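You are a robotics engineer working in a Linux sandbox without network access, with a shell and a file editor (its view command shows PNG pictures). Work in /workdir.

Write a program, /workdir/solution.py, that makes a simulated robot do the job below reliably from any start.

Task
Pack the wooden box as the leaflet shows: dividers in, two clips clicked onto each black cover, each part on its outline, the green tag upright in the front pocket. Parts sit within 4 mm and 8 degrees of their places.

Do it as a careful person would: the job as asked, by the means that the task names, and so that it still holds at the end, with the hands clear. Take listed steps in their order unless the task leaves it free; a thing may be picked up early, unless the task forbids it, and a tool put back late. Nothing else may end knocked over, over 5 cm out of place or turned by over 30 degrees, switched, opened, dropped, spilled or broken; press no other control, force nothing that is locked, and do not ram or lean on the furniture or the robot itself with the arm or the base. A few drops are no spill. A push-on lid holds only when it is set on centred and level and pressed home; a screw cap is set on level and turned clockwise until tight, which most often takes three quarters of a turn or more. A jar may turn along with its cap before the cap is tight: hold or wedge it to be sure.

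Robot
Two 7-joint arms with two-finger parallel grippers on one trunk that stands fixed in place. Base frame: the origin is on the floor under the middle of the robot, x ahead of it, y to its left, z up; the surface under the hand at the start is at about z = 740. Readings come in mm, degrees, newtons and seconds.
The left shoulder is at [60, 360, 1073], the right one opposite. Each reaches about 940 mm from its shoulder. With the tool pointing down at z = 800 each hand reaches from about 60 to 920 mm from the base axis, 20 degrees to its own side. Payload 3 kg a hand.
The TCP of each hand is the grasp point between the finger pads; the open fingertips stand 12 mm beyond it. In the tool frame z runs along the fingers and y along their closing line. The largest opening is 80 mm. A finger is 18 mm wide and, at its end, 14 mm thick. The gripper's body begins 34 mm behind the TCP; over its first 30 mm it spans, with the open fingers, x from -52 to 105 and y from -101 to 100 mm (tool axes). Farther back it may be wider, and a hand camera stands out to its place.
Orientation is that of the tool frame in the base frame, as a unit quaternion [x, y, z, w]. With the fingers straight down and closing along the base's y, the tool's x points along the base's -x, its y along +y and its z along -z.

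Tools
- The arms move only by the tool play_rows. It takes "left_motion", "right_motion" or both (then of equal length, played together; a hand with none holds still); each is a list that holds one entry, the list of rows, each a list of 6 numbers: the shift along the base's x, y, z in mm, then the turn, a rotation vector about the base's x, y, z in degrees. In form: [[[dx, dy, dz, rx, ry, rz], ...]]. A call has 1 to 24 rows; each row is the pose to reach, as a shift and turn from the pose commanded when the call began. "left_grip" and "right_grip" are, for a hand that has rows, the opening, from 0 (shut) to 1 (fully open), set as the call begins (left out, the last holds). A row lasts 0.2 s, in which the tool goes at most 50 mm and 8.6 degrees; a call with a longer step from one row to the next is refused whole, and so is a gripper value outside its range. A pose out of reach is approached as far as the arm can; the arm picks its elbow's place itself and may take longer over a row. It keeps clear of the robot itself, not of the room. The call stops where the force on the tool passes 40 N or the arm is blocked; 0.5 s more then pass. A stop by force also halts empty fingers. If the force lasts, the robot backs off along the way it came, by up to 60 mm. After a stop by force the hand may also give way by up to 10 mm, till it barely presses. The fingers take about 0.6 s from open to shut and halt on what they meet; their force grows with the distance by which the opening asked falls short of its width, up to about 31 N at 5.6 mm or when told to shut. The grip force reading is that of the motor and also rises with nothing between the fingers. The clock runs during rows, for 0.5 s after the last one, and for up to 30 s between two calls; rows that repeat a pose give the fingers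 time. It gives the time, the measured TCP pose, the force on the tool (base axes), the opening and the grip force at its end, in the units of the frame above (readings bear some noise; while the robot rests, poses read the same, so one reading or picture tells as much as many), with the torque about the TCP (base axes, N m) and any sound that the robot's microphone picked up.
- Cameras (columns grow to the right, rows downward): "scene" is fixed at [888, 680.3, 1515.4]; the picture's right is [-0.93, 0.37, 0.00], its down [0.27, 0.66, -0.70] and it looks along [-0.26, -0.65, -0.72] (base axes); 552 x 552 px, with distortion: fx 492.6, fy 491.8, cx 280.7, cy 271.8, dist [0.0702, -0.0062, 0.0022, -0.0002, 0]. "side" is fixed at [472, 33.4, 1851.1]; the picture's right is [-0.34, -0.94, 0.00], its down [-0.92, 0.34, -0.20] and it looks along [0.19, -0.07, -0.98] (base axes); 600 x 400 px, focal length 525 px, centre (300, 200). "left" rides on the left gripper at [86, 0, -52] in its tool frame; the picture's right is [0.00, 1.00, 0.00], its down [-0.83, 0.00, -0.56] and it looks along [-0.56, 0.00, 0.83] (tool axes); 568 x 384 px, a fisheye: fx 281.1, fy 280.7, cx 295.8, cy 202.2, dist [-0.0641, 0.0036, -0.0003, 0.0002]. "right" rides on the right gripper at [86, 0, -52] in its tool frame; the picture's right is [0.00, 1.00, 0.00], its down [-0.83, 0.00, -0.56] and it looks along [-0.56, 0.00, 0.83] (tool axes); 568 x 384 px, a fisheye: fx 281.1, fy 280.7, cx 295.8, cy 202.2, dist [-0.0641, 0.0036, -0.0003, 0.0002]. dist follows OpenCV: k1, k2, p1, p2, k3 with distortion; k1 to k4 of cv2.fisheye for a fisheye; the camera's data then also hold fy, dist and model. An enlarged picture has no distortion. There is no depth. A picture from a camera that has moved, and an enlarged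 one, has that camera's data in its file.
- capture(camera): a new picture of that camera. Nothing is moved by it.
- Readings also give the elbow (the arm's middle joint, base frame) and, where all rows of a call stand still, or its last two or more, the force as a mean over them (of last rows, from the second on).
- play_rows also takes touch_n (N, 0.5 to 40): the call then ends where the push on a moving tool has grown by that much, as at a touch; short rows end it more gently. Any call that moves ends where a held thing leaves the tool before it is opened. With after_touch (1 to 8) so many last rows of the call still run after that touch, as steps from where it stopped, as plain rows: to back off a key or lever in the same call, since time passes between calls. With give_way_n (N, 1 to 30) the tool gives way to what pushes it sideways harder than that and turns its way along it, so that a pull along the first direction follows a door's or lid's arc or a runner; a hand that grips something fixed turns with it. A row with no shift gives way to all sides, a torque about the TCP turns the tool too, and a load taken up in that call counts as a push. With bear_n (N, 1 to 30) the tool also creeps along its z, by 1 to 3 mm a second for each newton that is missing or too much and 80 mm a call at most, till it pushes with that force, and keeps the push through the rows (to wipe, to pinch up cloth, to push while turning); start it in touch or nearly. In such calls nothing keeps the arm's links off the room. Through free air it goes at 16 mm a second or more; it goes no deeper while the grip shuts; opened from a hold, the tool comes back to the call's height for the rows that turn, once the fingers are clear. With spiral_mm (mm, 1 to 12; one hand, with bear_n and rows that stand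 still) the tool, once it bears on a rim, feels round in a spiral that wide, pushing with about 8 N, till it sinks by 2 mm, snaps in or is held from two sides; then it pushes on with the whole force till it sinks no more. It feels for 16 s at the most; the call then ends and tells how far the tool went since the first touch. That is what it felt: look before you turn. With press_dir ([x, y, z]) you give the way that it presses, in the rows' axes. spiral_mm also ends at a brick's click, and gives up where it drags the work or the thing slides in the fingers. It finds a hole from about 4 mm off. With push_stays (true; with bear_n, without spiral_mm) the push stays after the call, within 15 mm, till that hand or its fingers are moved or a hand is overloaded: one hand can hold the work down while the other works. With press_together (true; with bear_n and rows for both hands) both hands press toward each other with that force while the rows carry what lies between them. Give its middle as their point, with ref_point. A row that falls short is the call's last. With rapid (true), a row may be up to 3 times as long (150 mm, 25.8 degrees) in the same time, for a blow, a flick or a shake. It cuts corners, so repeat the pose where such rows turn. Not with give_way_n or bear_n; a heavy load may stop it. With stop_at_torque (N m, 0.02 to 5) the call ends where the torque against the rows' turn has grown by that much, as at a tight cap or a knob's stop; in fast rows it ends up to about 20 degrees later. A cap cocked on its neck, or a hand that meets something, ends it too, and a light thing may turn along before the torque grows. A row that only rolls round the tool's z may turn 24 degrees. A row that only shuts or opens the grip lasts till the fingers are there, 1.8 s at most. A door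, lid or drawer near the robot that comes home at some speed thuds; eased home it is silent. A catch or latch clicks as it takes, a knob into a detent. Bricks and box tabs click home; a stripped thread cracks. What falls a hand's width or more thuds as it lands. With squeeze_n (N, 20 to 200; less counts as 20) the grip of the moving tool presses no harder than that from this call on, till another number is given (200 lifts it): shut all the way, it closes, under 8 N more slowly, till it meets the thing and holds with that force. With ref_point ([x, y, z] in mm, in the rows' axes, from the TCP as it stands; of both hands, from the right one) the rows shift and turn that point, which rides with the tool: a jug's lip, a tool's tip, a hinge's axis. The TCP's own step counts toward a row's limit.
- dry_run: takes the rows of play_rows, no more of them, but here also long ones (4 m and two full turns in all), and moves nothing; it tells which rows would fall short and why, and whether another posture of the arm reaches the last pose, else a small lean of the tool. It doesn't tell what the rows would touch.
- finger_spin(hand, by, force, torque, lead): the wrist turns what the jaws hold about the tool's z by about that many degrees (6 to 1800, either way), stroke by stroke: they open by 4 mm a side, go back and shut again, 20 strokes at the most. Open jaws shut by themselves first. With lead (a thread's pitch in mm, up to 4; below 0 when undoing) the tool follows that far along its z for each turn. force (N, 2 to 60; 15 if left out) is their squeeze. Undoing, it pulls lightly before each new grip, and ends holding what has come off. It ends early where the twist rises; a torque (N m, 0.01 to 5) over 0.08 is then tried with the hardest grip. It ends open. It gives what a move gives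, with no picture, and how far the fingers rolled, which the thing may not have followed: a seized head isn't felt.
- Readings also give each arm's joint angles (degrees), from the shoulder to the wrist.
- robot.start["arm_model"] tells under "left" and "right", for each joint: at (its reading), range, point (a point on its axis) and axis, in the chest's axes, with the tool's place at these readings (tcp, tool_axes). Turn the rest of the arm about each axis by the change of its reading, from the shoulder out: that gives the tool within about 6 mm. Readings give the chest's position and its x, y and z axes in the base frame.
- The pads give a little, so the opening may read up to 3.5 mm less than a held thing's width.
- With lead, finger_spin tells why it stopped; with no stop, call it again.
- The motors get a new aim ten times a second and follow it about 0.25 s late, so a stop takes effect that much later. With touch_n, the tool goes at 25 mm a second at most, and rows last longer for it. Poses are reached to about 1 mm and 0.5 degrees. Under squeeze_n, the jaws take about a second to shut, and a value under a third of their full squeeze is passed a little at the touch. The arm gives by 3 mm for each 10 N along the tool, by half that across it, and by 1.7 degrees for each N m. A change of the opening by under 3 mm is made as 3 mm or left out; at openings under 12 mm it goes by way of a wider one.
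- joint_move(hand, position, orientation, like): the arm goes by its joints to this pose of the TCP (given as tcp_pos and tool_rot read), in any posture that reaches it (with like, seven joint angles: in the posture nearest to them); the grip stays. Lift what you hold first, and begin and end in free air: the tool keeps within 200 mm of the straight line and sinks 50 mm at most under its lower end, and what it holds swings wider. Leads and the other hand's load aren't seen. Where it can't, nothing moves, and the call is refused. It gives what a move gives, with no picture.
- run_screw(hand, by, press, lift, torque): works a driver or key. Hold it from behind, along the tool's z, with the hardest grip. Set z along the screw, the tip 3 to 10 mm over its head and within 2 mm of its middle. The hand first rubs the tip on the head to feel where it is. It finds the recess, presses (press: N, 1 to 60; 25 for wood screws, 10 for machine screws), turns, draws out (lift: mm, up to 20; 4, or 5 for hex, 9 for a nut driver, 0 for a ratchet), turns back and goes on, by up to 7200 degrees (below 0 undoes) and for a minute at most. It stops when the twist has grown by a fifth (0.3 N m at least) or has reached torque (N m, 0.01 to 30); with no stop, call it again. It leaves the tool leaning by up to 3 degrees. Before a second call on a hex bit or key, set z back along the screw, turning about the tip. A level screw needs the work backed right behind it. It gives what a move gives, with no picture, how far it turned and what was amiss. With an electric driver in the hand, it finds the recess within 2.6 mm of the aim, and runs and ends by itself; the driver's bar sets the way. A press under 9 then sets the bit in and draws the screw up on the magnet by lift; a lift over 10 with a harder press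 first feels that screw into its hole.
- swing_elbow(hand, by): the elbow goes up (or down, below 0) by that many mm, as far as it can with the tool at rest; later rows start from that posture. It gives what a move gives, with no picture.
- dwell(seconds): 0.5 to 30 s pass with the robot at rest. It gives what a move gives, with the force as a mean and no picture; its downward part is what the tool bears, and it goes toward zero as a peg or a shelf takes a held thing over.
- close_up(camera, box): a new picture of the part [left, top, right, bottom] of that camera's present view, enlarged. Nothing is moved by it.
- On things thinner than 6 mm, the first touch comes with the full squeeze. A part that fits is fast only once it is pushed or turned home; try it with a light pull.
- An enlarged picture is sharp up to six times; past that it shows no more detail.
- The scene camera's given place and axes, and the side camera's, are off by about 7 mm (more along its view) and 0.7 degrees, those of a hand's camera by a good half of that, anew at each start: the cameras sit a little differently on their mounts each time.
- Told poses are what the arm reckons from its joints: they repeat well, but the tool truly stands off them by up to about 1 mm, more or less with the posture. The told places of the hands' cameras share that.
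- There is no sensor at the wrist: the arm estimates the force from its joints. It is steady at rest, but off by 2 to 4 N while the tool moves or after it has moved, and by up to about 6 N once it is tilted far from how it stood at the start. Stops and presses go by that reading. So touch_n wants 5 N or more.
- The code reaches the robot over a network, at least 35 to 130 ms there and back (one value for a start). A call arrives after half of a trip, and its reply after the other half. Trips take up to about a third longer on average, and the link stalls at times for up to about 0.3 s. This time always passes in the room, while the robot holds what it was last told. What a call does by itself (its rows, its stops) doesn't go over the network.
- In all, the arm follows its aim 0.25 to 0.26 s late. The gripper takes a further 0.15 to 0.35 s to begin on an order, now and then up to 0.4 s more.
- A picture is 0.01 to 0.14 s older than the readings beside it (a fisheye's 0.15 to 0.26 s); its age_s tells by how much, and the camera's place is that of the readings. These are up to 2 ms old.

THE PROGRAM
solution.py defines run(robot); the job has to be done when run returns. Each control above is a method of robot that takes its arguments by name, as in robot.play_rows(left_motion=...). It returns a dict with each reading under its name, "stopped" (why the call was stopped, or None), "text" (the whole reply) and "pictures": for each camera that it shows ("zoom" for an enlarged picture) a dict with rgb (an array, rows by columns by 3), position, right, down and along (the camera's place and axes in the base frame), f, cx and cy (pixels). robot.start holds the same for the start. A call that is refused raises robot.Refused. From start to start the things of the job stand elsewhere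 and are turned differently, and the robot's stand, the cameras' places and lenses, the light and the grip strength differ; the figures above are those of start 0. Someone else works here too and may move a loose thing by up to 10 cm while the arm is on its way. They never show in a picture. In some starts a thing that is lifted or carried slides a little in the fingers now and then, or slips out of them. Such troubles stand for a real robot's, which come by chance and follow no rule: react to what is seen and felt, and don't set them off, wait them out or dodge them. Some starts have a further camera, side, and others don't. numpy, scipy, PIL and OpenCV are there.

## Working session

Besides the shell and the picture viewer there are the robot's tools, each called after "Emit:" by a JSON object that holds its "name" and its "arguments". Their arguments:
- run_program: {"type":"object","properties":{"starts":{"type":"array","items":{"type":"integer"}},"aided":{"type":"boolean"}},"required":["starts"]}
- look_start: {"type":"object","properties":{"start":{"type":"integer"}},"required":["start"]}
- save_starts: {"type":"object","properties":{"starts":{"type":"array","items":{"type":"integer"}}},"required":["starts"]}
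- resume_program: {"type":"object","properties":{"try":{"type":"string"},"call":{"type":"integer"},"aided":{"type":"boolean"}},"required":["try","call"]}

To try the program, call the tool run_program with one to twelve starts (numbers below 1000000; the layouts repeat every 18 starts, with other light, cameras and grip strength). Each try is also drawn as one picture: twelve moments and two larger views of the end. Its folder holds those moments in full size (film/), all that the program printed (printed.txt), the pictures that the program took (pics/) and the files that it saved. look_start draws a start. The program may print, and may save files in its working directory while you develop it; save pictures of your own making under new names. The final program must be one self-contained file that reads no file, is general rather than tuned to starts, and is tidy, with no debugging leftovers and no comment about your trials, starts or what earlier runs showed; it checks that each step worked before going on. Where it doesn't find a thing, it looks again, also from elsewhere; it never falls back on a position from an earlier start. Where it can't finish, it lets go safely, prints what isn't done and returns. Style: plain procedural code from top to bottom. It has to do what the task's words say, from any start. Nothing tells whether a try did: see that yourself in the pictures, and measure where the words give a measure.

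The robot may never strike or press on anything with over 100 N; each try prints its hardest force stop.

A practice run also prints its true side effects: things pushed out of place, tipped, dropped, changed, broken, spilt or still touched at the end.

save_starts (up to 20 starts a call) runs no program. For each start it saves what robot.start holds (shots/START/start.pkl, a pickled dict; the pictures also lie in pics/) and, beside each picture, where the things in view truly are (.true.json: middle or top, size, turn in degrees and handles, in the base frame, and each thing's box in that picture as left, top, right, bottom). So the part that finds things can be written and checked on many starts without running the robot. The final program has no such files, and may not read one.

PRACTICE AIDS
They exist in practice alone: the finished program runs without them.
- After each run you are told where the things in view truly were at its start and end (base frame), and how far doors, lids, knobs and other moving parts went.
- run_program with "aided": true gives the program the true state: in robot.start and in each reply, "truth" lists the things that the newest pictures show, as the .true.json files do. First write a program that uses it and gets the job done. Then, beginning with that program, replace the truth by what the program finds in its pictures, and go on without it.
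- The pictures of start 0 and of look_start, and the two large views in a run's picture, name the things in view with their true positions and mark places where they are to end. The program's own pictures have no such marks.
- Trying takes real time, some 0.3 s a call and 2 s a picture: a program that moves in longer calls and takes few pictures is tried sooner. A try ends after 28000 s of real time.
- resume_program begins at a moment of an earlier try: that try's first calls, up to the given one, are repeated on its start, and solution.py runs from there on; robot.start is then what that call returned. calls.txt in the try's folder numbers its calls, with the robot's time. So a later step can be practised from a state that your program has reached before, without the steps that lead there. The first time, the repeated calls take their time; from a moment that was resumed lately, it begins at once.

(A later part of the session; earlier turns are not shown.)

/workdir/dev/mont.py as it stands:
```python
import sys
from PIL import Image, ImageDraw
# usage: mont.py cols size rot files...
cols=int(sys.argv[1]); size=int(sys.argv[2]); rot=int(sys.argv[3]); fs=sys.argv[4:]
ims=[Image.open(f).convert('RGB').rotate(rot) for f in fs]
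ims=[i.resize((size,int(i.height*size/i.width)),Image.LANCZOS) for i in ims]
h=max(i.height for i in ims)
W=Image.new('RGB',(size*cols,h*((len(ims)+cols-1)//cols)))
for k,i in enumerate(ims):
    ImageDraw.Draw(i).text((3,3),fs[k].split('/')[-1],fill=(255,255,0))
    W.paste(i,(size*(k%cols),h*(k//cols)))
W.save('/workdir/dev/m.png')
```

Emit:
{"name": "run_program", "arguments": {"starts": [108,109,110,111,112,113,114,115,116,123,124,125]}}

```text
start 108: the program ran to its end; ended at 195 s after 110 calls; force stops 0; side effects: wb long is still touched; picture: runs/015_start108/film.png
truly, at the start (base frame, mm): wooden set box middle [710.0, -9.0, 769.0], turned -93.0 degrees; long divider middle [695.0, 230.0, 769.0], turned 0.0 degrees; short divider middle [695.0, 320.0, 769.0], turned 0.0 degrees; short divider middle [695.0, 275.0, 769.0], turned 0.0 degrees; black trim cover middle [482.0, -122.0, 747.0], turned -90.0 degrees; grey pull cup middle [470.0, -296.0, 755.0], turned -59.0 degrees; silver switch bezel middle [612.0, -426.0, 748.0], turned -13.0 degrees; black trim cover middle [715.0, -237.0, 747.0], turned -71.0 degrees; grey pull cup middle [871.0, -305.0, 755.0], turned 40.0 degrees; silver switch bezel middle [737.0, -361.0, 748.0], turned 96.0 degrees; green lot tag middle [785.0, 405.0, 778.0], turned -90.0 degrees; white cover clip middle [473.0, 287.0, 752.0], turned -77.0 degrees; white cover clip middle [645.0, 444.0, 752.0], turned -63.0 degrees; white cover clip middle [665.0, 386.0, 752.0], turned -92.0 degrees; white cover clip middle [727.0, 401.0, 752.0], turned 171.0 degrees
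truly, at the end (base frame, mm): wooden set box middle [712.0, -9.0, 769.0], turned -93.0 degrees; long divider middle [717.0, -10.0, 830.0], turned -94.0 degrees; short divider middle [695.0, 320.0, 769.0], turned 0.0 degrees; short divider middle [695.0, 275.0, 769.0], turned 0.0 degrees; black trim cover middle [482.0, -122.0, 747.0], turned -90.0 degrees; grey pull cup middle [470.0, -296.0, 755.0], turned -59.0 degrees; silver switch bezel middle [612.0, -426.0, 748.0], turned -13.0 degrees; black trim cover middle [715.0, -237.0, 747.0], turned -71.0 degrees; grey pull cup middle [871.0, -305.0, 755.0], turned 40.0 degrees; silver switch bezel middle [737.0, -361.0, 748.0], turned 96.0 degrees; green lot tag middle [785.0, 405.0, 778.0], turned -90.0 degrees; white cover clip middle [473.0, 287.0, 752.0], turned -77.0 degrees; white cover clip middle [645.0, 444.0, 752.0], turned -63.0 degrees; white cover clip middle [665.0, 386.0, 752.0], turned -92.0 degrees; white cover clip middle [727.0, 401.0, 752.0], turned 171.0 degrees; leaflet middle [1015.0, -22.0, 873.0], turned -93.0 degrees
Not done: put

start 109: the program ran to its end; ended at 279 s after 162 calls; force stops 0; side effects: wb cross1 is still touched; picture: runs/015_start109/film.png
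truly, at the start (base frame, mm): wooden set box middle [612.0, 18.0, 769.0], turned -28.0 degrees; long divider middle [695.0, 230.0, 769.0], turned 0.0 degrees; short divider middle [695.0, 320.0, 769.0], turned 0.0 degrees; short divider middle [695.0, 275.0, 769.0], turned 0.0 degrees; black trim cover middle [586.0, -234.0, 747.0], turned -96.0 degrees; grey pull cup middle [615.0, -317.0, 755.0], turned -91.0 degrees; silver switch bezel middle [647.0, -422.0, 748.0], turned -175.0 degrees; black trim cover middle [754.0, -253.0, 747.0], turned -95.0 degrees; grey pull cup middle [488.0, -337.0, 755.0], turned 47.0 degrees; silver switch bezel middle [805.0, -327.0, 748.0], turned -92.0 degrees; green lot tag middle [785.0, 405.0, 778.0], turned -90.0 degrees; white cover clip middle [461.0, 294.0, 752.0], turned -88.0 degrees; white cover clip middle [536.0, 380.0, 752.0], turned -85.0 degrees; white cover clip middle [666.0, 391.0, 752.0], turned -49.0 degrees; white cover clip middle [706.0, 434.0, 752.0], turned -90.0 degrees; blue stock tote middle [670.0, -600.0, 777.0], turned -90.0 degrees
truly, at the end (base frame, mm): wooden set box middle [610.0, 18.0, 769.0], turned -28.0 degrees; long divider middle [612.0, 22.0, 773.0], turned -28.0 degrees; short divider middle [570.0, 45.0, 773.0], turned -118.0 degrees; short divider middle [654.0, 0.0, 842.0], turned -119.0 degrees; black trim cover middle [586.0, -234.0, 747.0], turned -96.0 degrees; grey pull cup middle [615.0, -317.0, 755.0], turned -91.0 degrees; silver switch bezel middle [647.0, -422.0, 748.0], turned -175.0 degrees; black trim cover middle [754.0, -253.0, 747.0], turned -95.0 degrees; grey pull cup middle [488.0, -337.0, 755.0], turned 47.0 degrees; silver switch bezel middle [805.0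, -327.0, 748.0], turned -92.0 degrees; green lot tag middle [785.0, 405.0, 778.0], turned -90.0 degrees; white cover clip middle [461.0, 294.0, 752.0], turned -88.0 degrees; white cover clip middle [536.0, 380.0, 752.0], turned -85.0 degrees; white cover clip middle [666.0, 391.0, 752.0], turned -49.0 degrees; white cover clip middle [706.0, 434.0, 752.0], turned -90.0 degrees; leaflet middle [935.0, -28.0, 873.0], turned -89.0 degrees
Not done: put

start 110: the program ran to its end; ended at 249 s after 141 calls; force stops 0; side effects: wb cross0 is still touched; picture: runs/015_start110/film.png
truly, at the start (base frame, mm): wooden set box middle [657.0, 57.0, 769.0], turned 176.0 degrees; long divider middle [695.0, 230.0, 769.0], turned 0.0 degrees; short divider middle [695.0, 320.0, 769.0], turned 0.0 degrees; short divider middle [695.0, 275.0, 769.0], turned 0.0 degrees; black trim cover middle [572.0, -237.0, 747.0], turned -72.0 degrees; grey pull cup middle [606.0, -356.0, 755.0], turned -109.0 degrees; silver switch bezel middle [404.0, -42.0, 748.0], turned 8.0 degrees; black trim cover middle [713.0, -159.0, 747.0], turned -59.0 degrees; grey pull cup middle [648.0, -456.0, 755.0], turned 102.0 degrees; silver switch bezel middle [890.0, -405.0, 748.0], turned -147.0 degrees; green lot tag middle [785.0, 405.0, 778.0], turned -90.0 degrees; white cover clip middle [467.0, 342.0, 752.0], turned 176.0 degrees; white cover clip middle [561.0, 395.0, 752.0], turned -10.0 degrees; white cover clip middle [603.0, 416.0, 752.0], turned -77.0 degrees; white cover clip middle [671.0, 422.0, 752.0], turned -173.0 degrees
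truly, at the end (base frame, mm): wooden set box middle [657.0, 57.0, 769.0], turned 176.0 degrees; long divider middle [656.0, 51.0, 773.0], turned -4.0 degrees; short divider middle [701.0, 21.0, 849.0], turned -95.0 degrees; short divider middle [695.0, 275.0, 769.0], turned 0.0 degrees; black trim cover middle [572.0, -237.0, 747.0], turned -72.0 degrees; grey pull cup middle [606.0, -356.0, 755.0], turned -109.0 degrees; silver switch bezel middle [404.0, -42.0, 748.0], turned 8.0 degrees; black trim cover middle [713.0, -159.0, 747.0], turned -59.0 degrees; grey pull cup middle [648.0, -456.0, 755.0], turned 102.0 degrees; silver switch bezel middle [890.0, -405.0, 748.0], turned -147.0 degrees; green lot tag middle [785.0, 405.0, 778.0], turned -90.0 degrees; white cover clip middle [467.0, 342.0, 752.0], turned 176.0 degrees; white cover clip middle [561.0, 395.0, 752.0], turned -10.0 degrees; white cover clip middle [603.0, 416.0, 752.0], turned -77.0 degrees; white cover clip middle [671.0, 422.0, 752.0], turned -173.0 degrees; leaflet middle [989.0, 53.0, 873.0], turned -100.0 degrees
Not done: put

start 111: the program ran to its end; ended at 146 s after 80 calls; force stops 0; side effects: none; picture: runs/015_start111/film.png
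truly, at the start (base frame, mm): wooden set box middle [734.0, -43.0, 769.0], turned 87.0 degrees; long divider middle [745.0, 180.0, 769.0], turned 0.0 degrees; short divider middle [745.0, 270.0, 769.0], turned 0.0 degrees; short divider middle [745.0, 225.0, 769.0], turned 0.0 degrees; black trim cover middle [581.0, -285.0, 747.0], turned -60.0 degrees; grey pull cup middle [932.0, -338.0, 755.0], turned 0.0 degrees; silver switch bezel middle [557.0, -480.0, 748.0], turned 48.0 degrees; black trim cover middle [712.0, -265.0, 747.0], turned -89.0 degrees; grey pull cup middle [722.0, -358.0, 755.0], turned -103.0 degrees; silver switch bezel middle [791.0, -447.0, 748.0], turned -90.0 degrees; green lot tag middle [835.0, 355.0, 778.0], turned -90.0 degrees; white cover clip middle [700.0, 398.0, 752.0], turned -107.0 degrees; white cover clip middle [549.0, 363.0, 752.0], turned -78.0 degrees; white cover clip middle [659.0, 363.0, 752.0], turned -94.0 degrees; white cover clip middle [745.0, 334.0, 752.0], turned -108.0 degrees
truly, at the end (base frame, mm): wooden set box middle [734.0, -43.0, 769.0], turned 87.0 degrees; long divider middle [729.0, -42.0, 773.0], turned -93.0 degrees; short divider middle [744.0, 271.0, 769.0], turned 0.0 degrees; short divider middle [745.0, 225.0, 769.0], turned 0.0 degrees; black trim cover middle [581.0, -285.0, 747.0], turned -60.0 degrees; grey pull cup middle [932.0, -338.0, 755.0], turned 0.0 degrees; silver switch bezel middle [557.0, -480.0, 748.0], turned 48.0 degrees; black trim cover middle [712.0, -265.0, 747.0], turned -89.0 degrees; grey pull cup middle [722.0, -358.0, 755.0], turned -103.0 degrees; silver switch bezel middle [791.0, -447.0, 748.0], turned -90.0 degrees; green lot tag middle [835.0, 355.0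, 778.0], turned -90.0 degrees; white cover clip middle [700.0, 398.0, 752.0], turned -107.0 degrees; white cover clip middle [549.0, 363.0, 752.0], turned -78.0 degrees; white cover clip middle [659.0, 363.0, 752.0], turned -94.0 degrees; white cover clip middle [745.0, 334.0, 752.0], turned -108.0 degrees; blue stock tote middle [720.0, 550.0, 777.0], turned -90.0 degrees
Not done: lost at lift

start 112: the program ran to its end; ended at 233 s after 139 calls; force stops 0; side effects: wb cross1 is still touched; picture: runs/015_start112/film.png
truly, at the start (base frame, mm): wooden set box middle [636.0, 103.0, 769.0], turned -13.0 degrees; long divider middle [695.0, 330.0, 769.0], turned 0.0 degrees; short divider middle [695.0, 420.0, 769.0], turned 0.0 degrees; short divider middle [695.0, 375.0, 769.0], turned 0.0 degrees; black trim cover middle [567.0, -125.0, 747.0], turned -83.0 degrees; grey pull cup middle [473.0, -277.0, 755.0], turned 63.0 degrees; silver switch bezel middle [640.0, -251.0, 748.0], turned 25.0 degrees; black trim cover middle [737.0, -115.0, 747.0], turned -80.0 degrees; grey pull cup middle [415.0, -124.0, 755.0], turned -38.0 degrees; silver switch bezel middle [865.0, -220.0, 748.0], turned 157.0 degrees; green lot tag middle [785.0, 505.0, 778.0], turned -90.0 degrees; white cover clip middle [532.0, 383.0, 752.0], turned 15.0 degrees; white cover clip middle [548.0, 432.0, 752.0], turned -79.0 degrees; white cover clip middle [625.0, 552.0, 752.0], turned 164.0 degrees; white cover clip middle [718.0, 508.0, 752.0], turned -25.0 degrees
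truly, at the end (base frame, mm): wooden set box middle [637.0, 103.0, 769.0], turned -13.0 degrees; long divider middle [638.0, 106.0, 773.0], turned -13.0 degrees; short divider middle [695.0, 420.0, 769.0], turned 0.0 degrees; short divider middle [590.0, 114.0, 844.0], turned -103.0 degrees; black trim cover middle [567.0, -125.0, 747.0], turned -83.0 degrees; grey pull cup middle [473.0, -277.0, 755.0], turned 63.0 degrees; silver switch bezel middle [640.0, -251.0, 748.0], turned 25.0 degrees; black trim cover middle [737.0, -115.0, 747.0], turned -80.0 degrees; grey pull cup middle [415.0, -124.0, 755.0], turned -38.0 degrees; silver switch bezel middle [865.0, -220.0, 748.0], turned 157.0 degrees; green lot tag middle [785.0, 505.0, 778.0], turned -90.0 degrees; white cover clip middle [532.0, 383.0, 752.0], turned 15.0 degrees; white cover clip middle [548.0, 432.0, 752.0], turned -79.0 degrees; white cover clip middle [625.0, 552.0, 752.0], turned 164.0 degrees; white cover clip middle [718.0, 508.0, 752.0], turned -25.0 degrees; blue stock tote middle [670.0, -500.0, 777.0], turned -90.0 degrees
Not done: put

start 113: the program ran to its end; ended at 242 s after 139 calls; force stops 0; side effects: wb cross1 is still touched; picture: runs/015_start113/film.png
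truly, at the start (base frame, mm): wooden set box middle [670.0, 88.0, 769.0], turned -96.0 degrees; long divider middle [695.0, 330.0, 769.0], turned 0.0 degrees; short divider middle [695.0, 420.0, 769.0], turned 0.0 degrees; short divider middle [695.0, 375.0, 769.0], turned 0.0 degrees; black trim cover middle [556.0, -161.0, 747.0], turned -114.0 degrees; grey pull cup middle [504.0, -273.0, 755.0], turned 22.0 degrees; silver switch bezel middle [435.0, -133.0, 748.0], turned -62.0 degrees; black trim cover middle [797.0, -133.0, 747.0], turned 97.0 degrees; grey pull cup middle [795.0, -220.0, 755.0], turned -95.0 degrees; silver switch bezel middle [688.0, -358.0, 748.0], turned 124.0 degrees; green lot tag middle [785.0, 505.0, 778.0], turned -90.0 degrees; white cover clip middle [533.0, 502.0, 752.0], turned -90.0 degrees; white cover clip middle [516.0, 429.0, 752.0], turned -124.0 degrees; white cover clip middle [602.0, 503.0, 752.0], turned -82.0 degrees; white cover clip middle [620.0, 549.0, 752.0], turned 127.0 degrees
truly, at the end (base frame, mm): wooden set box middle [671.0, 87.0, 769.0], turned -96.0 degrees; long divider middle [676.0, 87.0, 773.0], turned -96.0 degrees; short divider middle [695.0, 420.0, 769.0], turned 0.0 degrees; short divider middle [683.0, 135.0, 846.0], turned -6.0 degrees; black trim cover middle [556.0, -161.0, 747.0], turned -114.0 degrees; grey pull cup middle [504.0, -273.0, 755.0], turned 22.0 degrees; silver switch bezel middle [435.0, -133.0, 748.0], turned -62.0 degrees; black trim cover middle [797.0, -133.0, 747.0], turned 97.0 degrees; grey pull cup middle [795.0, -220.0, 755.0], turned -95.0 degrees; silver switch bezel middle [688.0, -358.0, 748.0], turned 124.0 degrees; green lot tag middle [785.0, 505.0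, 778.0], turned -90.0 degrees; white cover clip middle [533.0, 502.0, 752.0], turned -90.0 degrees; white cover clip middle [516.0, 429.0, 752.0], turned -124.0 degrees; white cover clip middle [602.0, 503.0, 752.0], turned -82.0 degrees; white cover clip middle [620.0, 549.0, 752.0], turned 127.0 degrees; blue stock tote middle [670.0, -500.0, 777.0], turned -90.0 degrees
Not done: put

start 114: the program ran to its end; ended at 656 s after 474 calls; force stops 0; side effects: wb clip3 is still touched; picture: runs/015_start114/film.png
truly, at the start (base frame, mm): wooden set box middle [730.0, 60.0, 769.0], turned -96.0 degrees; long divider middle [745.0, 280.0, 769.0], turned 0.0 degrees; short divider middle [745.0, 370.0, 769.0], turned 0.0 degrees; short divider middle [745.0, 325.0, 769.0], turned 0.0 degrees; black trim cover middle [654.0, -228.0, 747.0], turned -82.0 degrees; grey pull cup middle [496.0, 28.0, 755.0], turned -4.0 degrees; silver switch bezel middle [535.0, -245.0, 748.0], turned 133.0 degrees; black trim cover middle [824.0, -169.0, 747.0], turned -100.0 degrees; grey pull cup middle [768.0, -303.0, 755.0], turned -135.0 degrees; silver switch bezel middle [815.0, -403.0, 748.0], turned 104.0 degrees; green lot tag middle [835.0, 455.0, 778.0], turned -90.0 degrees; white cover clip middle [599.0, 344.0, 752.0], turned -3.0 degrees; white cover clip middle [526.0, 399.0, 752.0], turned -106.0 degrees; white cover clip middle [706.0, 487.0, 752.0], turned -108.0 degrees; white cover clip middle [754.0, 460.0, 752.0], turned -84.0 degrees; blue stock tote middle [720.0, -550.0, 777.0], turned -90.0 degrees
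truly, at the end (base frame, mm): wooden set box middle [727.0, 61.0, 769.0], turned -95.0 degrees; long divider middle [731.0, 61.0, 773.0], turned -95.0 degrees; short divider middle [736.0, 109.0, 773.0], turned -5.0 degrees; short divider middle [726.0, 13.0, 773.0], turned -5.0 degrees; black trim cover middle [684.0, 160.0, 757.0], turned 85.0 degrees; grey pull cup middle [496.0, 28.0, 755.0], turned -4.0 degrees; silver switch bezel middle [535.0, -245.0, 748.0], turned 133.0 degrees; black trim cover middle [790.0, 155.0, 757.0], turned 85.0 degrees; grey pull cup middle [768.0, -303.0, 755.0], turned -135.0 degrees; silver switch bezel middle [815.0, -403.0, 748.0], turned 104.0 degrees; green lot tag middle [835.0, 455.0, 778.0], turned -90.0 degrees; white cover clip middle [707.0, 158.0, 771.0], turned -51.0 degrees; white cover clip middle [660.0, 162.0, 771.0], turned -141.0 degrees; white cover clip middle [706.0, 487.0, 752.0], turned -108.0 degrees; white cover clip middle [766.0, 155.0, 823.0], turned -114.0 degrees; leaflet middle [1033.0, 106.0, 873.0], turned -95.0 degrees
Not done: put

start 115: the program ran to its end; ended at 690 s after 444 calls; force stops 0; side effects: none; picture: runs/015_start115/film.png
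truly, at the start (base frame, mm): wooden set box middle [706.0, -24.0, 769.0], turned -94.0 degrees; long divider middle [695.0, 230.0, 769.0], turned 0.0 degrees; short divider middle [695.0, 320.0, 769.0], turned 0.0 degrees; short divider middle [695.0, 275.0, 769.0], turned 0.0 degrees; black trim cover middle [571.0, -250.0, 747.0], turned -89.0 degrees; grey pull cup middle [489.0, -86.0, 755.0], turned -173.0 degrees; silver switch bezel middle [552.0, -335.0, 748.0], turned -60.0 degrees; black trim cover middle [768.0, -235.0, 747.0], turned -88.0 degrees; grey pull cup middle [592.0, -440.0, 755.0], turned -70.0 degrees; silver switch bezel middle [689.0, -343.0, 748.0], turned -102.0 degrees; green lot tag middle [785.0, 405.0, 778.0], turned -90.0 degrees; white cover clip middle [437.0, 352.0, 752.0], turned -86.0 degrees; white cover clip middle [560.0, 426.0, 752.0], turned -176.0 degrees; white cover clip middle [550.0, 331.0, 752.0], turned -64.0 degrees; white cover clip middle [628.0, 427.0, 752.0], turned -84.0 degrees; blue stock tote middle [670.0, 600.0, 777.0], turned -90.0 degrees
truly, at the end (base frame, mm): wooden set box middle [706.0, -24.0, 769.0], turned -94.0 degrees; long divider middle [711.0, -25.0, 773.0], turned -94.0 degrees; short divider middle [714.0, 24.0, 773.0], turned -4.0 degrees; short divider middle [708.0, -73.0, 773.0], turned -4.0 degrees; black trim cover middle [659.0, 75.0, 757.0], turned -93.0 degrees; grey pull cup middle [489.0, -86.0, 755.0], turned -173.0 degrees; silver switch bezel middle [552.0, -335.0, 748.0], turned -60.0 degrees; black trim cover middle [769.0, 68.0, 757.0], turned -94.0 degrees; grey pull cup middle [592.0, -440.0, 755.0], turned -70.0 degrees; silver switch bezel middle [689.0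, -343.0, 748.0], turned -102.0 degrees; green lot tag middle [785.0, 405.0, 778.0], turned -90.0 degrees; white cover clip middle [793.0, 66.0, 771.0], turned -124.0 degrees; white cover clip middle [683.0, 74.0, 771.0], turned 109.0 degrees; white cover clip middle [635.0, 77.0, 771.0], turned -97.0 degrees; white cover clip middle [745.0, 69.0, 771.0], turned 14.0 degrees; leaflet middle [1001.0, -59.0, 873.0], turned -102.0 degrees
Not done: no way was found to bring a cover

start 116: the program ran to its end; ended at 240 s after 139 calls; force stops 0; side effects: wb cross0 is still touched; picture: runs/015_start116/film.png
truly, at the start (base frame, mm): wooden set box middle [640.0, -80.0, 769.0], turned -16.0 degrees; long divider middle [695.0, 130.0, 769.0], turned 0.0 degrees; short divider middle [695.0, 220.0, 769.0], turned 0.0 degrees; short divider middle [695.0, 175.0, 769.0], turned 0.0 degrees; black trim cover middle [604.0, -335.0, 747.0], turned -87.0 degrees; grey pull cup middle [436.0, -345.0, 755.0], turned 32.0 degrees; silver switch bezel middle [769.0, -572.0, 748.0], turned -97.0 degrees; black trim cover middle [810.0, -311.0, 747.0], turned -99.0 degrees; grey pull cup middle [534.0, -544.0, 755.0], turned 148.0 degrees; silver switch bezel middle [898.0, -493.0, 748.0], turned 65.0 degrees; green lot tag middle [785.0, 305.0, 778.0], turned -90.0 degrees; white cover clip middle [463.0, 253.0, 752.0], turned -104.0 degrees; white cover clip middle [555.0, 321.0, 752.0], turned -81.0 degrees; white cover clip middle [574.0, 268.0, 752.0], turned -15.0 degrees; white cover clip middle [851.0, 198.0, 752.0], turned -115.0 degrees; blue stock tote middle [670.0, -700.0, 777.0], turned -90.0 degrees
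truly, at the end (base frame, mm): wooden set box middle [642.0, -84.0, 769.0], turned -16.0 degrees; long divider middle [644.0, -81.0, 773.0], turned -16.0 degrees; short divider middle [596.0, -69.0, 844.0], turned -106.0 degrees; short divider middle [695.0, 175.0, 769.0], turned 0.0 degrees; black trim cover middle [604.0, -335.0, 747.0], turned -87.0 degrees; grey pull cup middle [436.0, -345.0, 755.0], turned 32.0 degrees; silver switch bezel middle [769.0, -572.0, 748.0], turned -97.0 degrees; black trim cover middle [810.0, -311.0, 747.0], turned -99.0 degrees; grey pull cup middle [534.0, -544.0, 755.0], turned 148.0 degrees; silver switch bezel middle [898.0, -493.0, 748.0], turned 65.0 degrees; green lot tag middle [785.0, 305.0, 778.0], turned -90.0 degrees; white cover clip middle [463.0, 253.0, 752.0], turned -104.0 degrees; white cover clip middle [555.0, 321.0, 752.0], turned -81.0 degrees; white cover clip middle [574.0, 268.0, 752.0], turned -15.0 degrees; white cover clip middle [851.0, 198.0, 752.0], turned -115.0 degrees; leaflet middle [984.0, -94.0, 873.0], turned -87.0 degrees
Not done: put

start 123: the program ran to its end; ended at 809 s after 558 calls; force stops 0; side effects: wb cup1 is still touched; picture: runs/015_start123/film.png
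truly, at the start (base frame, mm): wooden set box middle [653.0, -61.0, 769.0], turned 6.0 degrees; long divider middle [695.0, 130.0, 769.0], turned 0.0 degrees; short divider middle [695.0, 220.0, 769.0], turned 0.0 degrees; short divider middle [695.0, 175.0, 769.0], turned 0.0 degrees; black trim cover middle [593.0, -312.0, 747.0], turned -88.0 degrees; grey pull cup middle [475.0, -333.0, 755.0], turned -70.0 degrees; silver switch bezel middle [612.0, -469.0, 748.0], turned 177.0 degrees; black trim cover middle [800.0, -284.0, 747.0], turned -101.0 degrees; grey pull cup middle [868.0, -385.0, 755.0], turned 126.0 degrees; silver switch bezel middle [720.0, -475.0, 748.0], turned -94.0 degrees; green lot tag middle [785.0, 305.0, 778.0], turned -90.0 degrees; white cover clip middle [535.0, 237.0, 752.0], turned -126.0 degrees; white cover clip middle [690.0, 331.0, 752.0], turned -80.0 degrees; white cover clip middle [608.0, 324.0, 752.0], turned -67.0 degrees; white cover clip middle [699.0, 291.0, 752.0], turned -86.0 degrees
truly, at the end (base frame, mm): wooden set box middle [655.0, -60.0, 769.0], turned 6.0 degrees; long divider middle [655.0, -56.0, 773.0], turned -174.0 degrees; short divider middle [607.0, -60.0, 773.0], turned -84.0 degrees; short divider middle [703.0, -51.0, 773.0], turned -84.0 degrees; black trim cover middle [564.0, -119.0, 757.0], turned 5.0 degrees; grey pull cup middle [663.0, -110.0, 765.0], turned 6.0 degrees; silver switch bezel middle [612.0, -469.0, 748.0], turned 177.0 degrees; black trim cover middle [554.0, -10.0, 757.0], turned 6.0 degrees; grey pull cup middle [659.0, -110.0, 828.0], turned -175.0 degrees; silver switch bezel middle [720.0, -475.0, 748.0], turned -94.0 degrees; green lot tag middle [785.0, 305.0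, 778.0], turned -90.0 degrees; white cover clip middle [567.0, -143.0, 771.0], turned 121.0 degrees; white cover clip middle [552.0, 14.0, 771.0], turned -100.0 degrees; white cover clip middle [562.0, -96.0, 771.0], turned -104.0 degrees; white cover clip middle [556.0, -34.0, 771.0], turned -164.0 degrees; leaflet middle [1005.0, -71.0, 873.0], turned -82.0 degrees
Not done: put

start 124: the program ran to its end; ended at 203 s after 117 calls; force stops 0; side effects: wb long is still touched; picture: runs/015_start124/film.png
truly, at the start (base frame, mm): wooden set box middle [669.0, -213.0, 769.0], turned -97.0 degrees; long divider middle [695.0, 30.0, 769.0], turned 0.0 degrees; short divider middle [695.0, 120.0, 769.0], turned 0.0 degrees; short divider middle [695.0, 75.0, 769.0], turned 0.0 degrees; black trim cover middle [607.0, -442.0, 747.0], turned -72.0 degrees; grey pull cup middle [821.0, -495.0, 755.0], turned 91.0 degrees; silver switch bezel middle [438.0, -434.0, 748.0], turned 41.0 degrees; black trim cover middle [736.0, -431.0, 747.0], turned -91.0 degrees; grey pull cup middle [581.0, -609.0, 755.0], turned -54.0 degrees; silver switch bezel middle [798.0, -606.0, 748.0], turned -137.0 degrees; green lot tag middle [785.0, 205.0, 778.0], turned -90.0 degrees; white cover clip middle [421.0, 166.0, 752.0], turned -1.0 degrees; white cover clip middle [562.0, 148.0, 752.0], turned 95.0 degrees; white cover clip middle [639.0, 240.0, 752.0], turned -95.0 degrees; white cover clip middle [725.0, 182.0, 752.0], turned -11.0 degrees
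truly, at the end (base frame, mm): wooden set box middle [668.0, -218.0, 769.0], turned -97.0 degrees; long divider middle [672.0, -213.0, 837.0], turned 81.0 degrees; short divider middle [695.0, 120.0, 769.0], turned 0.0 degrees; short divider middle [695.0, 75.0, 769.0], turned 0.0 degrees; grey pull cup middle [821.0, -495.0, 755.0], turned 91.0 degrees; silver switch bezel middle [438.0, -434.0, 748.0], turned 41.0 degrees; black trim cover middle [736.0, -431.0, 747.0], turned -91.0 degrees; grey pull cup middle [581.0, -609.0, 755.0], turned -54.0 degrees; silver switch bezel middle [798.0, -606.0, 748.0], turned -137.0 degrees; green lot tag middle [785.0, 205.0, 778.0], turned -90.0 degrees; white cover clip middle [421.0, 166.0, 752.0], turned -1.0 degrees; white cover clip middle [562.0, 148.0, 752.0], turned 95.0 degrees; white cover clip middle [639.0, 240.0, 752.0], turned -95.0 degrees; white cover clip middle [725.0, 182.0, 752.0], turned -11.0 degrees; leaflet middle [970.0, -240.0, 873.0], turned -86.0 degrees; blue stock tote middle [670.0, 400.0, 777.0], turned -90.0 degrees
Not done: put

start 125: the program ran to its end; ended at 334 s after 192 calls; force stops 0; side effects: none; picture: runs/015_start125/film.png
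truly, at the start (base frame, mm): wooden set box middle [585.0, -242.0, 769.0], turned -2.0 degrees; long divider middle [695.0, 30.0, 769.0], turned 0.0 degrees; short divider middle [695.0, 120.0, 769.0], turned 0.0 degrees; short divider middle [695.0, 75.0, 769.0], turned 0.0 degrees; black trim cover middle [604.0, -418.0, 747.0], turned -95.0 degrees; grey pull cup middle [473.0, -517.0, 755.0], turned 54.0 degrees; silver switch bezel middle [520.0, -653.0, 748.0], turned -9.0 degrees; black trim cover middle [759.0, -439.0, 747.0], turned -97.0 degrees; grey pull cup middle [647.0, -506.0, 755.0], turned -91.0 degrees; silver switch bezel middle [731.0, -623.0, 748.0], turned -15.0 degrees; green lot tag middle [785.0, 205.0, 778.0], turned -90.0 degrees; white cover clip middle [508.0, 131.0, 752.0], turned -78.0 degrees; white cover clip middle [536.0, 191.0, 752.0], turned 156.0 degrees; white cover clip middle [584.0, 195.0, 752.0], turned -80.0 degrees; white cover clip middle [687.0, 207.0, 752.0], turned -60.0 degrees
truly, at the end (base frame, mm): wooden set box middle [585.0, -242.0, 769.0], turned -2.0 degrees; long divider middle [585.0, -237.0, 773.0], turned -2.0 degrees; short divider middle [633.0, -238.0, 773.0], turned 88.0 degrees; short divider middle [537.0, -234.0, 773.0], turned 88.0 degrees; black trim cover middle [491.0, -179.0, 757.0], turned -2.0 degrees; grey pull cup middle [473.0, -517.0, 755.0], turned 54.0 degrees; silver switch bezel middle [520.0, -653.0, 748.0], turned -9.0 degrees; black trim cover middle [487.0, -290.0, 757.0], turned -2.0 degrees; grey pull cup middle [647.0, -506.0, 755.0], turned -91.0 degrees; silver switch bezel middle [731.0, -623.0, 748.0], turned -15.0 degrees; green lot tag middle [785.0, 205.0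, 778.0], turned -90.0 degrees; white cover clip middle [455.0, -269.0, 758.0], turned 11.0 degrees; white cover clip middle [536.0, 191.0, 752.0], turned 156.0 degrees; white cover clip middle [584.0, 195.0, 752.0], turned -80.0 degrees; white cover clip middle [687.0, 207.0, 752.0], turned -60.0 degrees; blue stock tote middle [670.0, 400.0, 777.0], turned -90.0 degrees
Not done: put
```

```bash
cd /workdir; cat > dev/nt.sh <<'E'
#!/bin/bash
# nt.sh run lines
grep -v " press " /workdir/runs/$1/notes.txt | sed 's/stopped in row \([0-9]*\) ([a-z ]*): the force on the tool changed by as much.*tool got/touch r\1/; s/ \[[^][]*, [^][]*, [^][]*, [^][]*, [^][]*, [^][]*, [^][]*\]$//' | tail -${2:-20} | cut -c1-${3:-170}
E
chmod +x dev/nt.sh; for s in 108 124 110; do echo "--- $s"; dev/nt.sh 015_start$s 100 | grep -v "^#[0-9]* stop" | tail -22; done; dev/nt.sh 015_start108 4
```

```text
--- 108
#45 things
#45 == job long left 0 0 0 [693.5 231.1] [715.3 -8.2] True 7.62
#48 measure long [1.1 0.2 0.1] 0.76 0.80 True
#52 take long left 1.10 3.00 1.20
#55 in hand long [1.4 -1.0 -5.7 -0.0 2.5 -0.3] 0.57 0.73 0.35
#56 box [-0.4 0.3 0.0] 0.85 0.61
#60 put long left 31.08 1.30
#63 in hand long [-0.3 -0.1 -0.0 0.1 -0.5 -0.0] 0.90 0.95 0.34
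#64 box [0.7 -3.3 -0.2] 0.83 0.61
#70 put long left 29.53 3.20
#73 in hand long [-0.4 0.0 0.0 0.1 -0.7 -0.2] 0.88 0.88 0.33
#74 box [0.1 0.6 -0.0] 0.84 0.60
#80 put long left 30.21 1.70
#83 in hand long [-0.4 -0.0 0.0 0.1 -0.6 -0.0] 0.90 0.85 0.32
#84 box [0.4 2.3 -0.1] 0.84 0.60
#90 put long left 29.59 2.30
#93 in hand long [-0.3 -0.0 0.0 0.0 -0.5 -0.0] 0.90 0.84 0.32
#94 box [0.0 0.1 0.0] 0.82 0.60
#100 put long left 29.68 2.10
#103 in hand long [-0.4 -0.1 0.0 0.1 -0.5 0.0] 0.84 0.88 0.31
#104 box [-0.3 0.6 0.0] 0.85 0.58
#109 put long left 29.47 2.80
--- 124
#46 things
#46 == job long right 0 0 0 [694.0 29.6] [673.0 -214.1] True 7.24
#52 measure long [0.9 0.0 0.1] 0.95 0.77 True
#56 take long right -0.10 3.30 0.20
#59 in hand long [3.2 -0.3 -0.2 -0.2 4.3 -0.4] 0.84 0.93 0.37
#60 box [0.5 0.1 -0.1] 0.85 0.56
#66 put long right 23.42 0.90
#69 in hand long [-0.4 -0.1 0.1 0.1 -0.6 -0.1] 0.90 0.88 0.36
#70 box [-0.2 -0.4 -0.0] 0.81 0.54
#76 put long right 23.49 0.80
#79 in hand long [-0.4 -0.0 0.0 0.0 -0.5 0.0] 0.89 0.89 0.36
#80 box [-0.0 -0.0 -0.0] 0.83 0.55
#86 put long right 23.37 0.80
#89 in hand long [-0.4 -0.1 0.0 0.1 -0.5 -0.0] 0.92 0.90 0.34
#90 box [0.1 -1.3 0.0] 0.83 0.55
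#96 put long right 23.78 1.10
#99 in hand long [-0.4 -0.1 -0.0 0.1 -0.5 -0.0] 0.90 0.89 0.34
#100 box [-0.4 0.0 -0.0] 0.83 0.55
#106 put long right 23.30 0.60
#109 in hand long [-0.3 -0.1 0.0 0.0 -0.4 -0.0] 0.91 0.88 0.33
#110 box [0.0 -0.2 0.0] 0.82 0.56
#116 put long right 23.41 0.50
--- 110
#71 == job short left 0 0 0 [675.7 315.3] [703.8 49.0] True 8.00
#74 measure short [-4.3 5.2 -0.2] 0.61 1.00 True
#76 measure short [0.2 -0.0 0.1] 0.60 1.00 True
#80 take short left 0.10 3.20 0.90
#83 in hand short [0.2 -0.7 0.2 0.7 0.5 -0.3] 0.79 0.82 0.67
#84 box [-0.2 0.0 -0.0] 0.81 0.71
#90 put short left 16.84 2.20
#93 in hand short [1.4 0.1 -0.7 -0.0 -1.5 0.1] 0.89 0.78 0.64
#94 box [0.0 -0.0 -0.0] 0.80 0.71
#100 put short left 17.00 1.30
#103 in hand short [-0.8 -0.4 0.8 0.6 -1.4 -0.1] 0.77 0.86 0.53
#104 box [-0.1 0.0 0.0] 0.81 0.71
#110 put short left 15.73 2.20
#113 in hand short [2.5 -0.9 0.0 1.3 0.5 -0.3] 0.63 0.57 0.54
#114 box [0.3 0.1 0.0] 0.82 0.66
#120 put short left 16.11 0.30
#123 in hand short [-1.7 1.4 -0.3 -1.9 -0.8 0.6] 0.69 0.50 0.53
#124 box [-0.2 -0.3 -0.0] 0.82 0.68
#130 put short left 16.13 1.10
#133 in hand short [-0.8 -0.8 -0.0 1.0 0.0 -0.4] 0.81 0.79 0.51
#134 box [-0.0 0.1 0.0] 0.81 0.70
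#140 put short left 15.20 0.60
#104 box [-0.3 0.6 0.0] 0.85 0.58
#108 stop left touch r16 [716.9 -6.3 817.9] for [717.3 -6.2 795.8]
#109 stop left touch r7 [716.9 -6.4 817.8] for [717.3 -6.2 794.5]
#109 put long left 29.47 2.80
```

```bash
cd /workdir; for s in 109 112 113 116 111; do echo "--- $s"; dev/nt.sh 015_start$s 200 | grep -v "^#[0-9]* stop" | grep -E "job|in hand|put|take|CHECK" | cut -c1-100 | awk '/put/{n++} n<5 || /job/' | tail -14; done; python dev/mont.py 3 568 0 runs/015_start108/o0055_inhand.jpg runs/015_start108/o0063_inhand.jpg runs/015_start124/o0059_inhand.jpg runs/015_start110/o0074_measure.jpg runs/015_start110/o0083_inhand.jpg runs/015_start110/o0093_inhand.jpg $(ls runs/015_start{112,113,116}/*inhand.jpg | awk -F/ '{c[$2]++; if(c[$2]==2) print}')
```

```text
--- 109
#63 put long left 0.58 2.20
#70 CHECK long [3.9 3.7] -0.01
#70 == job short left 0 0 0 [694.7 319.6] [571.8 44.7] True 7.12
#77 take short left 0.60 3.20 0.00
#80 in hand short [2.3 -0.3 1.0 0.0 2.2 -0.2] 0.88 0.86 0.70
#87 put short left 2.06 3.80
#94 CHECK short [-2.8 -0.3] 0.09
#94 == job short left 0 0 0 [693.1 274.2] [656.2 -0.5] True 6.64
#101 take short left 0.10 3.20 2.70
#104 in hand short [1.3 -0.2 -0.5 -0.1 -0.7 -0.0] 0.99 0.99 0.57
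#111 put short left 5.39 3.40
#114 in hand short [-1.4 -0.1 -0.5 0.1 -0.9 -0.0] 0.97 0.94 0.57
#121 put short left 16.71 2.00
#124 in hand short [-4.8 0.1 -3.6 0.0 -7.1 -0.1] 0.80 0.92 0.43
--- 112
#46 == job long left 0 0 0 [695.2 329.5] [638.2 105.6] True 6.59
#53 take long left -0.50 3.20 0.90
#56 in hand long [0.1 0.3 -0.0 0.0 0.1 0.3] 0.96 0.97 0.35
#64 put long left 0.52 0.30
#71 CHECK long [4.1 -0.1] -0.03
#71 == job short left 0 0 0 [695.6 373.9] [591.2 116.7] True 6.73
#78 take short left -0.20 3.20 1.30
#81 in hand short [2.1 0.1 -0.8 0.0 -1.2 0.3] 0.97 0.92 0.66
#88 put short left 17.47 1.00
#91 in hand short [0.5 -0.1 -0.1 -0.0 -0.3 0.3] 0.83 0.88 0.48
#98 put short left 17.60 -0.30
#101 in hand short [-0.7 -0.2 -0.1 -0.0 -0.3 0.1] 0.77 0.82 0.47
#108 put short left 17.31 0.60
#111 in hand short [-0.6 0.0 -0.1 0.0 -0.3 -0.1] 0.83 0.85 0.47
--- 113
#46 == job long left 0 0 0 [693.3 330.1] [674.0 88.2] True 6.49
#53 take long left 0.00 3.60 -0.50
#56 in hand long [0.1 -0.1 -0.0 -0.0 0.1 -0.0] 0.96 0.93 0.33
#64 put long left 0.63 -0.10
#71 CHECK long [2.9 0.0] -0.17
#71 == job short left 0 0 0 [693.9 375.1] [679.1 135.9] True 6.78
#78 take short left 0.10 3.60 0.30
#81 in hand short [1.8 0.3 0.2 -0.5 0.3 0.1] 0.88 0.88 0.65
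#88 put short left 7.30 8.30
#91 in hand short [0.1 -0.2 0.5 0.2 0.8 0.0] 0.92 0.91 0.65
#98 put short left 16.71 0.50
#101 in hand short [1.2 -0.5 0.6 0.6 1.2 0.2] 0.90 0.90 0.67
#108 put short left 16.43 1.60
#111 in hand short [-2.3 0.1 -2.3 0.0 -7.5 -0.2] 0.87 0.97 0.46
--- 116
#45 == job long left 0 0 0 [694.3 129.2] [641.8 -75.9] True 7.04
#52 take long left 0.10 3.20 1.30
#55 in hand long [0.1 -0.1 0.0 -0.0 0.1 -0.0] 1.00 1.00 0.32
#64 put long left 0.28 1.40
#71 CHECK long [4.3 -0.7] 0.06
#71 == job short left 0 0 0 [694.1 219.4] [596.6 -62.2] True 6.90
#78 take short left -0.10 3.20 3.10
#81 in hand short [2.0 -0.1 -0.0 -0.0 0.1 -0.0] 0.94 0.68 0.44
#88 put short left 21.58 -0.30
#91 in hand short [1.1 -0.1 -0.2 0.0 -0.5 0.1] 1.00 0.97 0.47
#98 put short left 17.10 -1.10
#101 in hand short [-0.8 0.0 -0.1 0.0 -0.5 0.1] 0.90 0.98 0.46
#108 put short left 17.09 0.40
#111 in hand short [-2.1 0.1 -2.8 0.0 -7.2 -0.2] 0.79 0.94 0.44
--- 111
#45 == job long left 0 0 0 [743.4 179.9] [729.8 -43.3] True 10.14
#54 take long left -0.40 3.40 1.40
#57 in hand long [0.1 0.4 -0.1 0.1 0.2 -0.1] 0.95 0.97 0.33
#65 put long left 0.21 2.30
#72 CHECK long [-3.1 -0.3] 0.20
#72 == job short left 0 0 0 [745.2 269.7] [726.2 -91.5] True 9.68
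#79 take short left 0.00 3.40 -0.30
```

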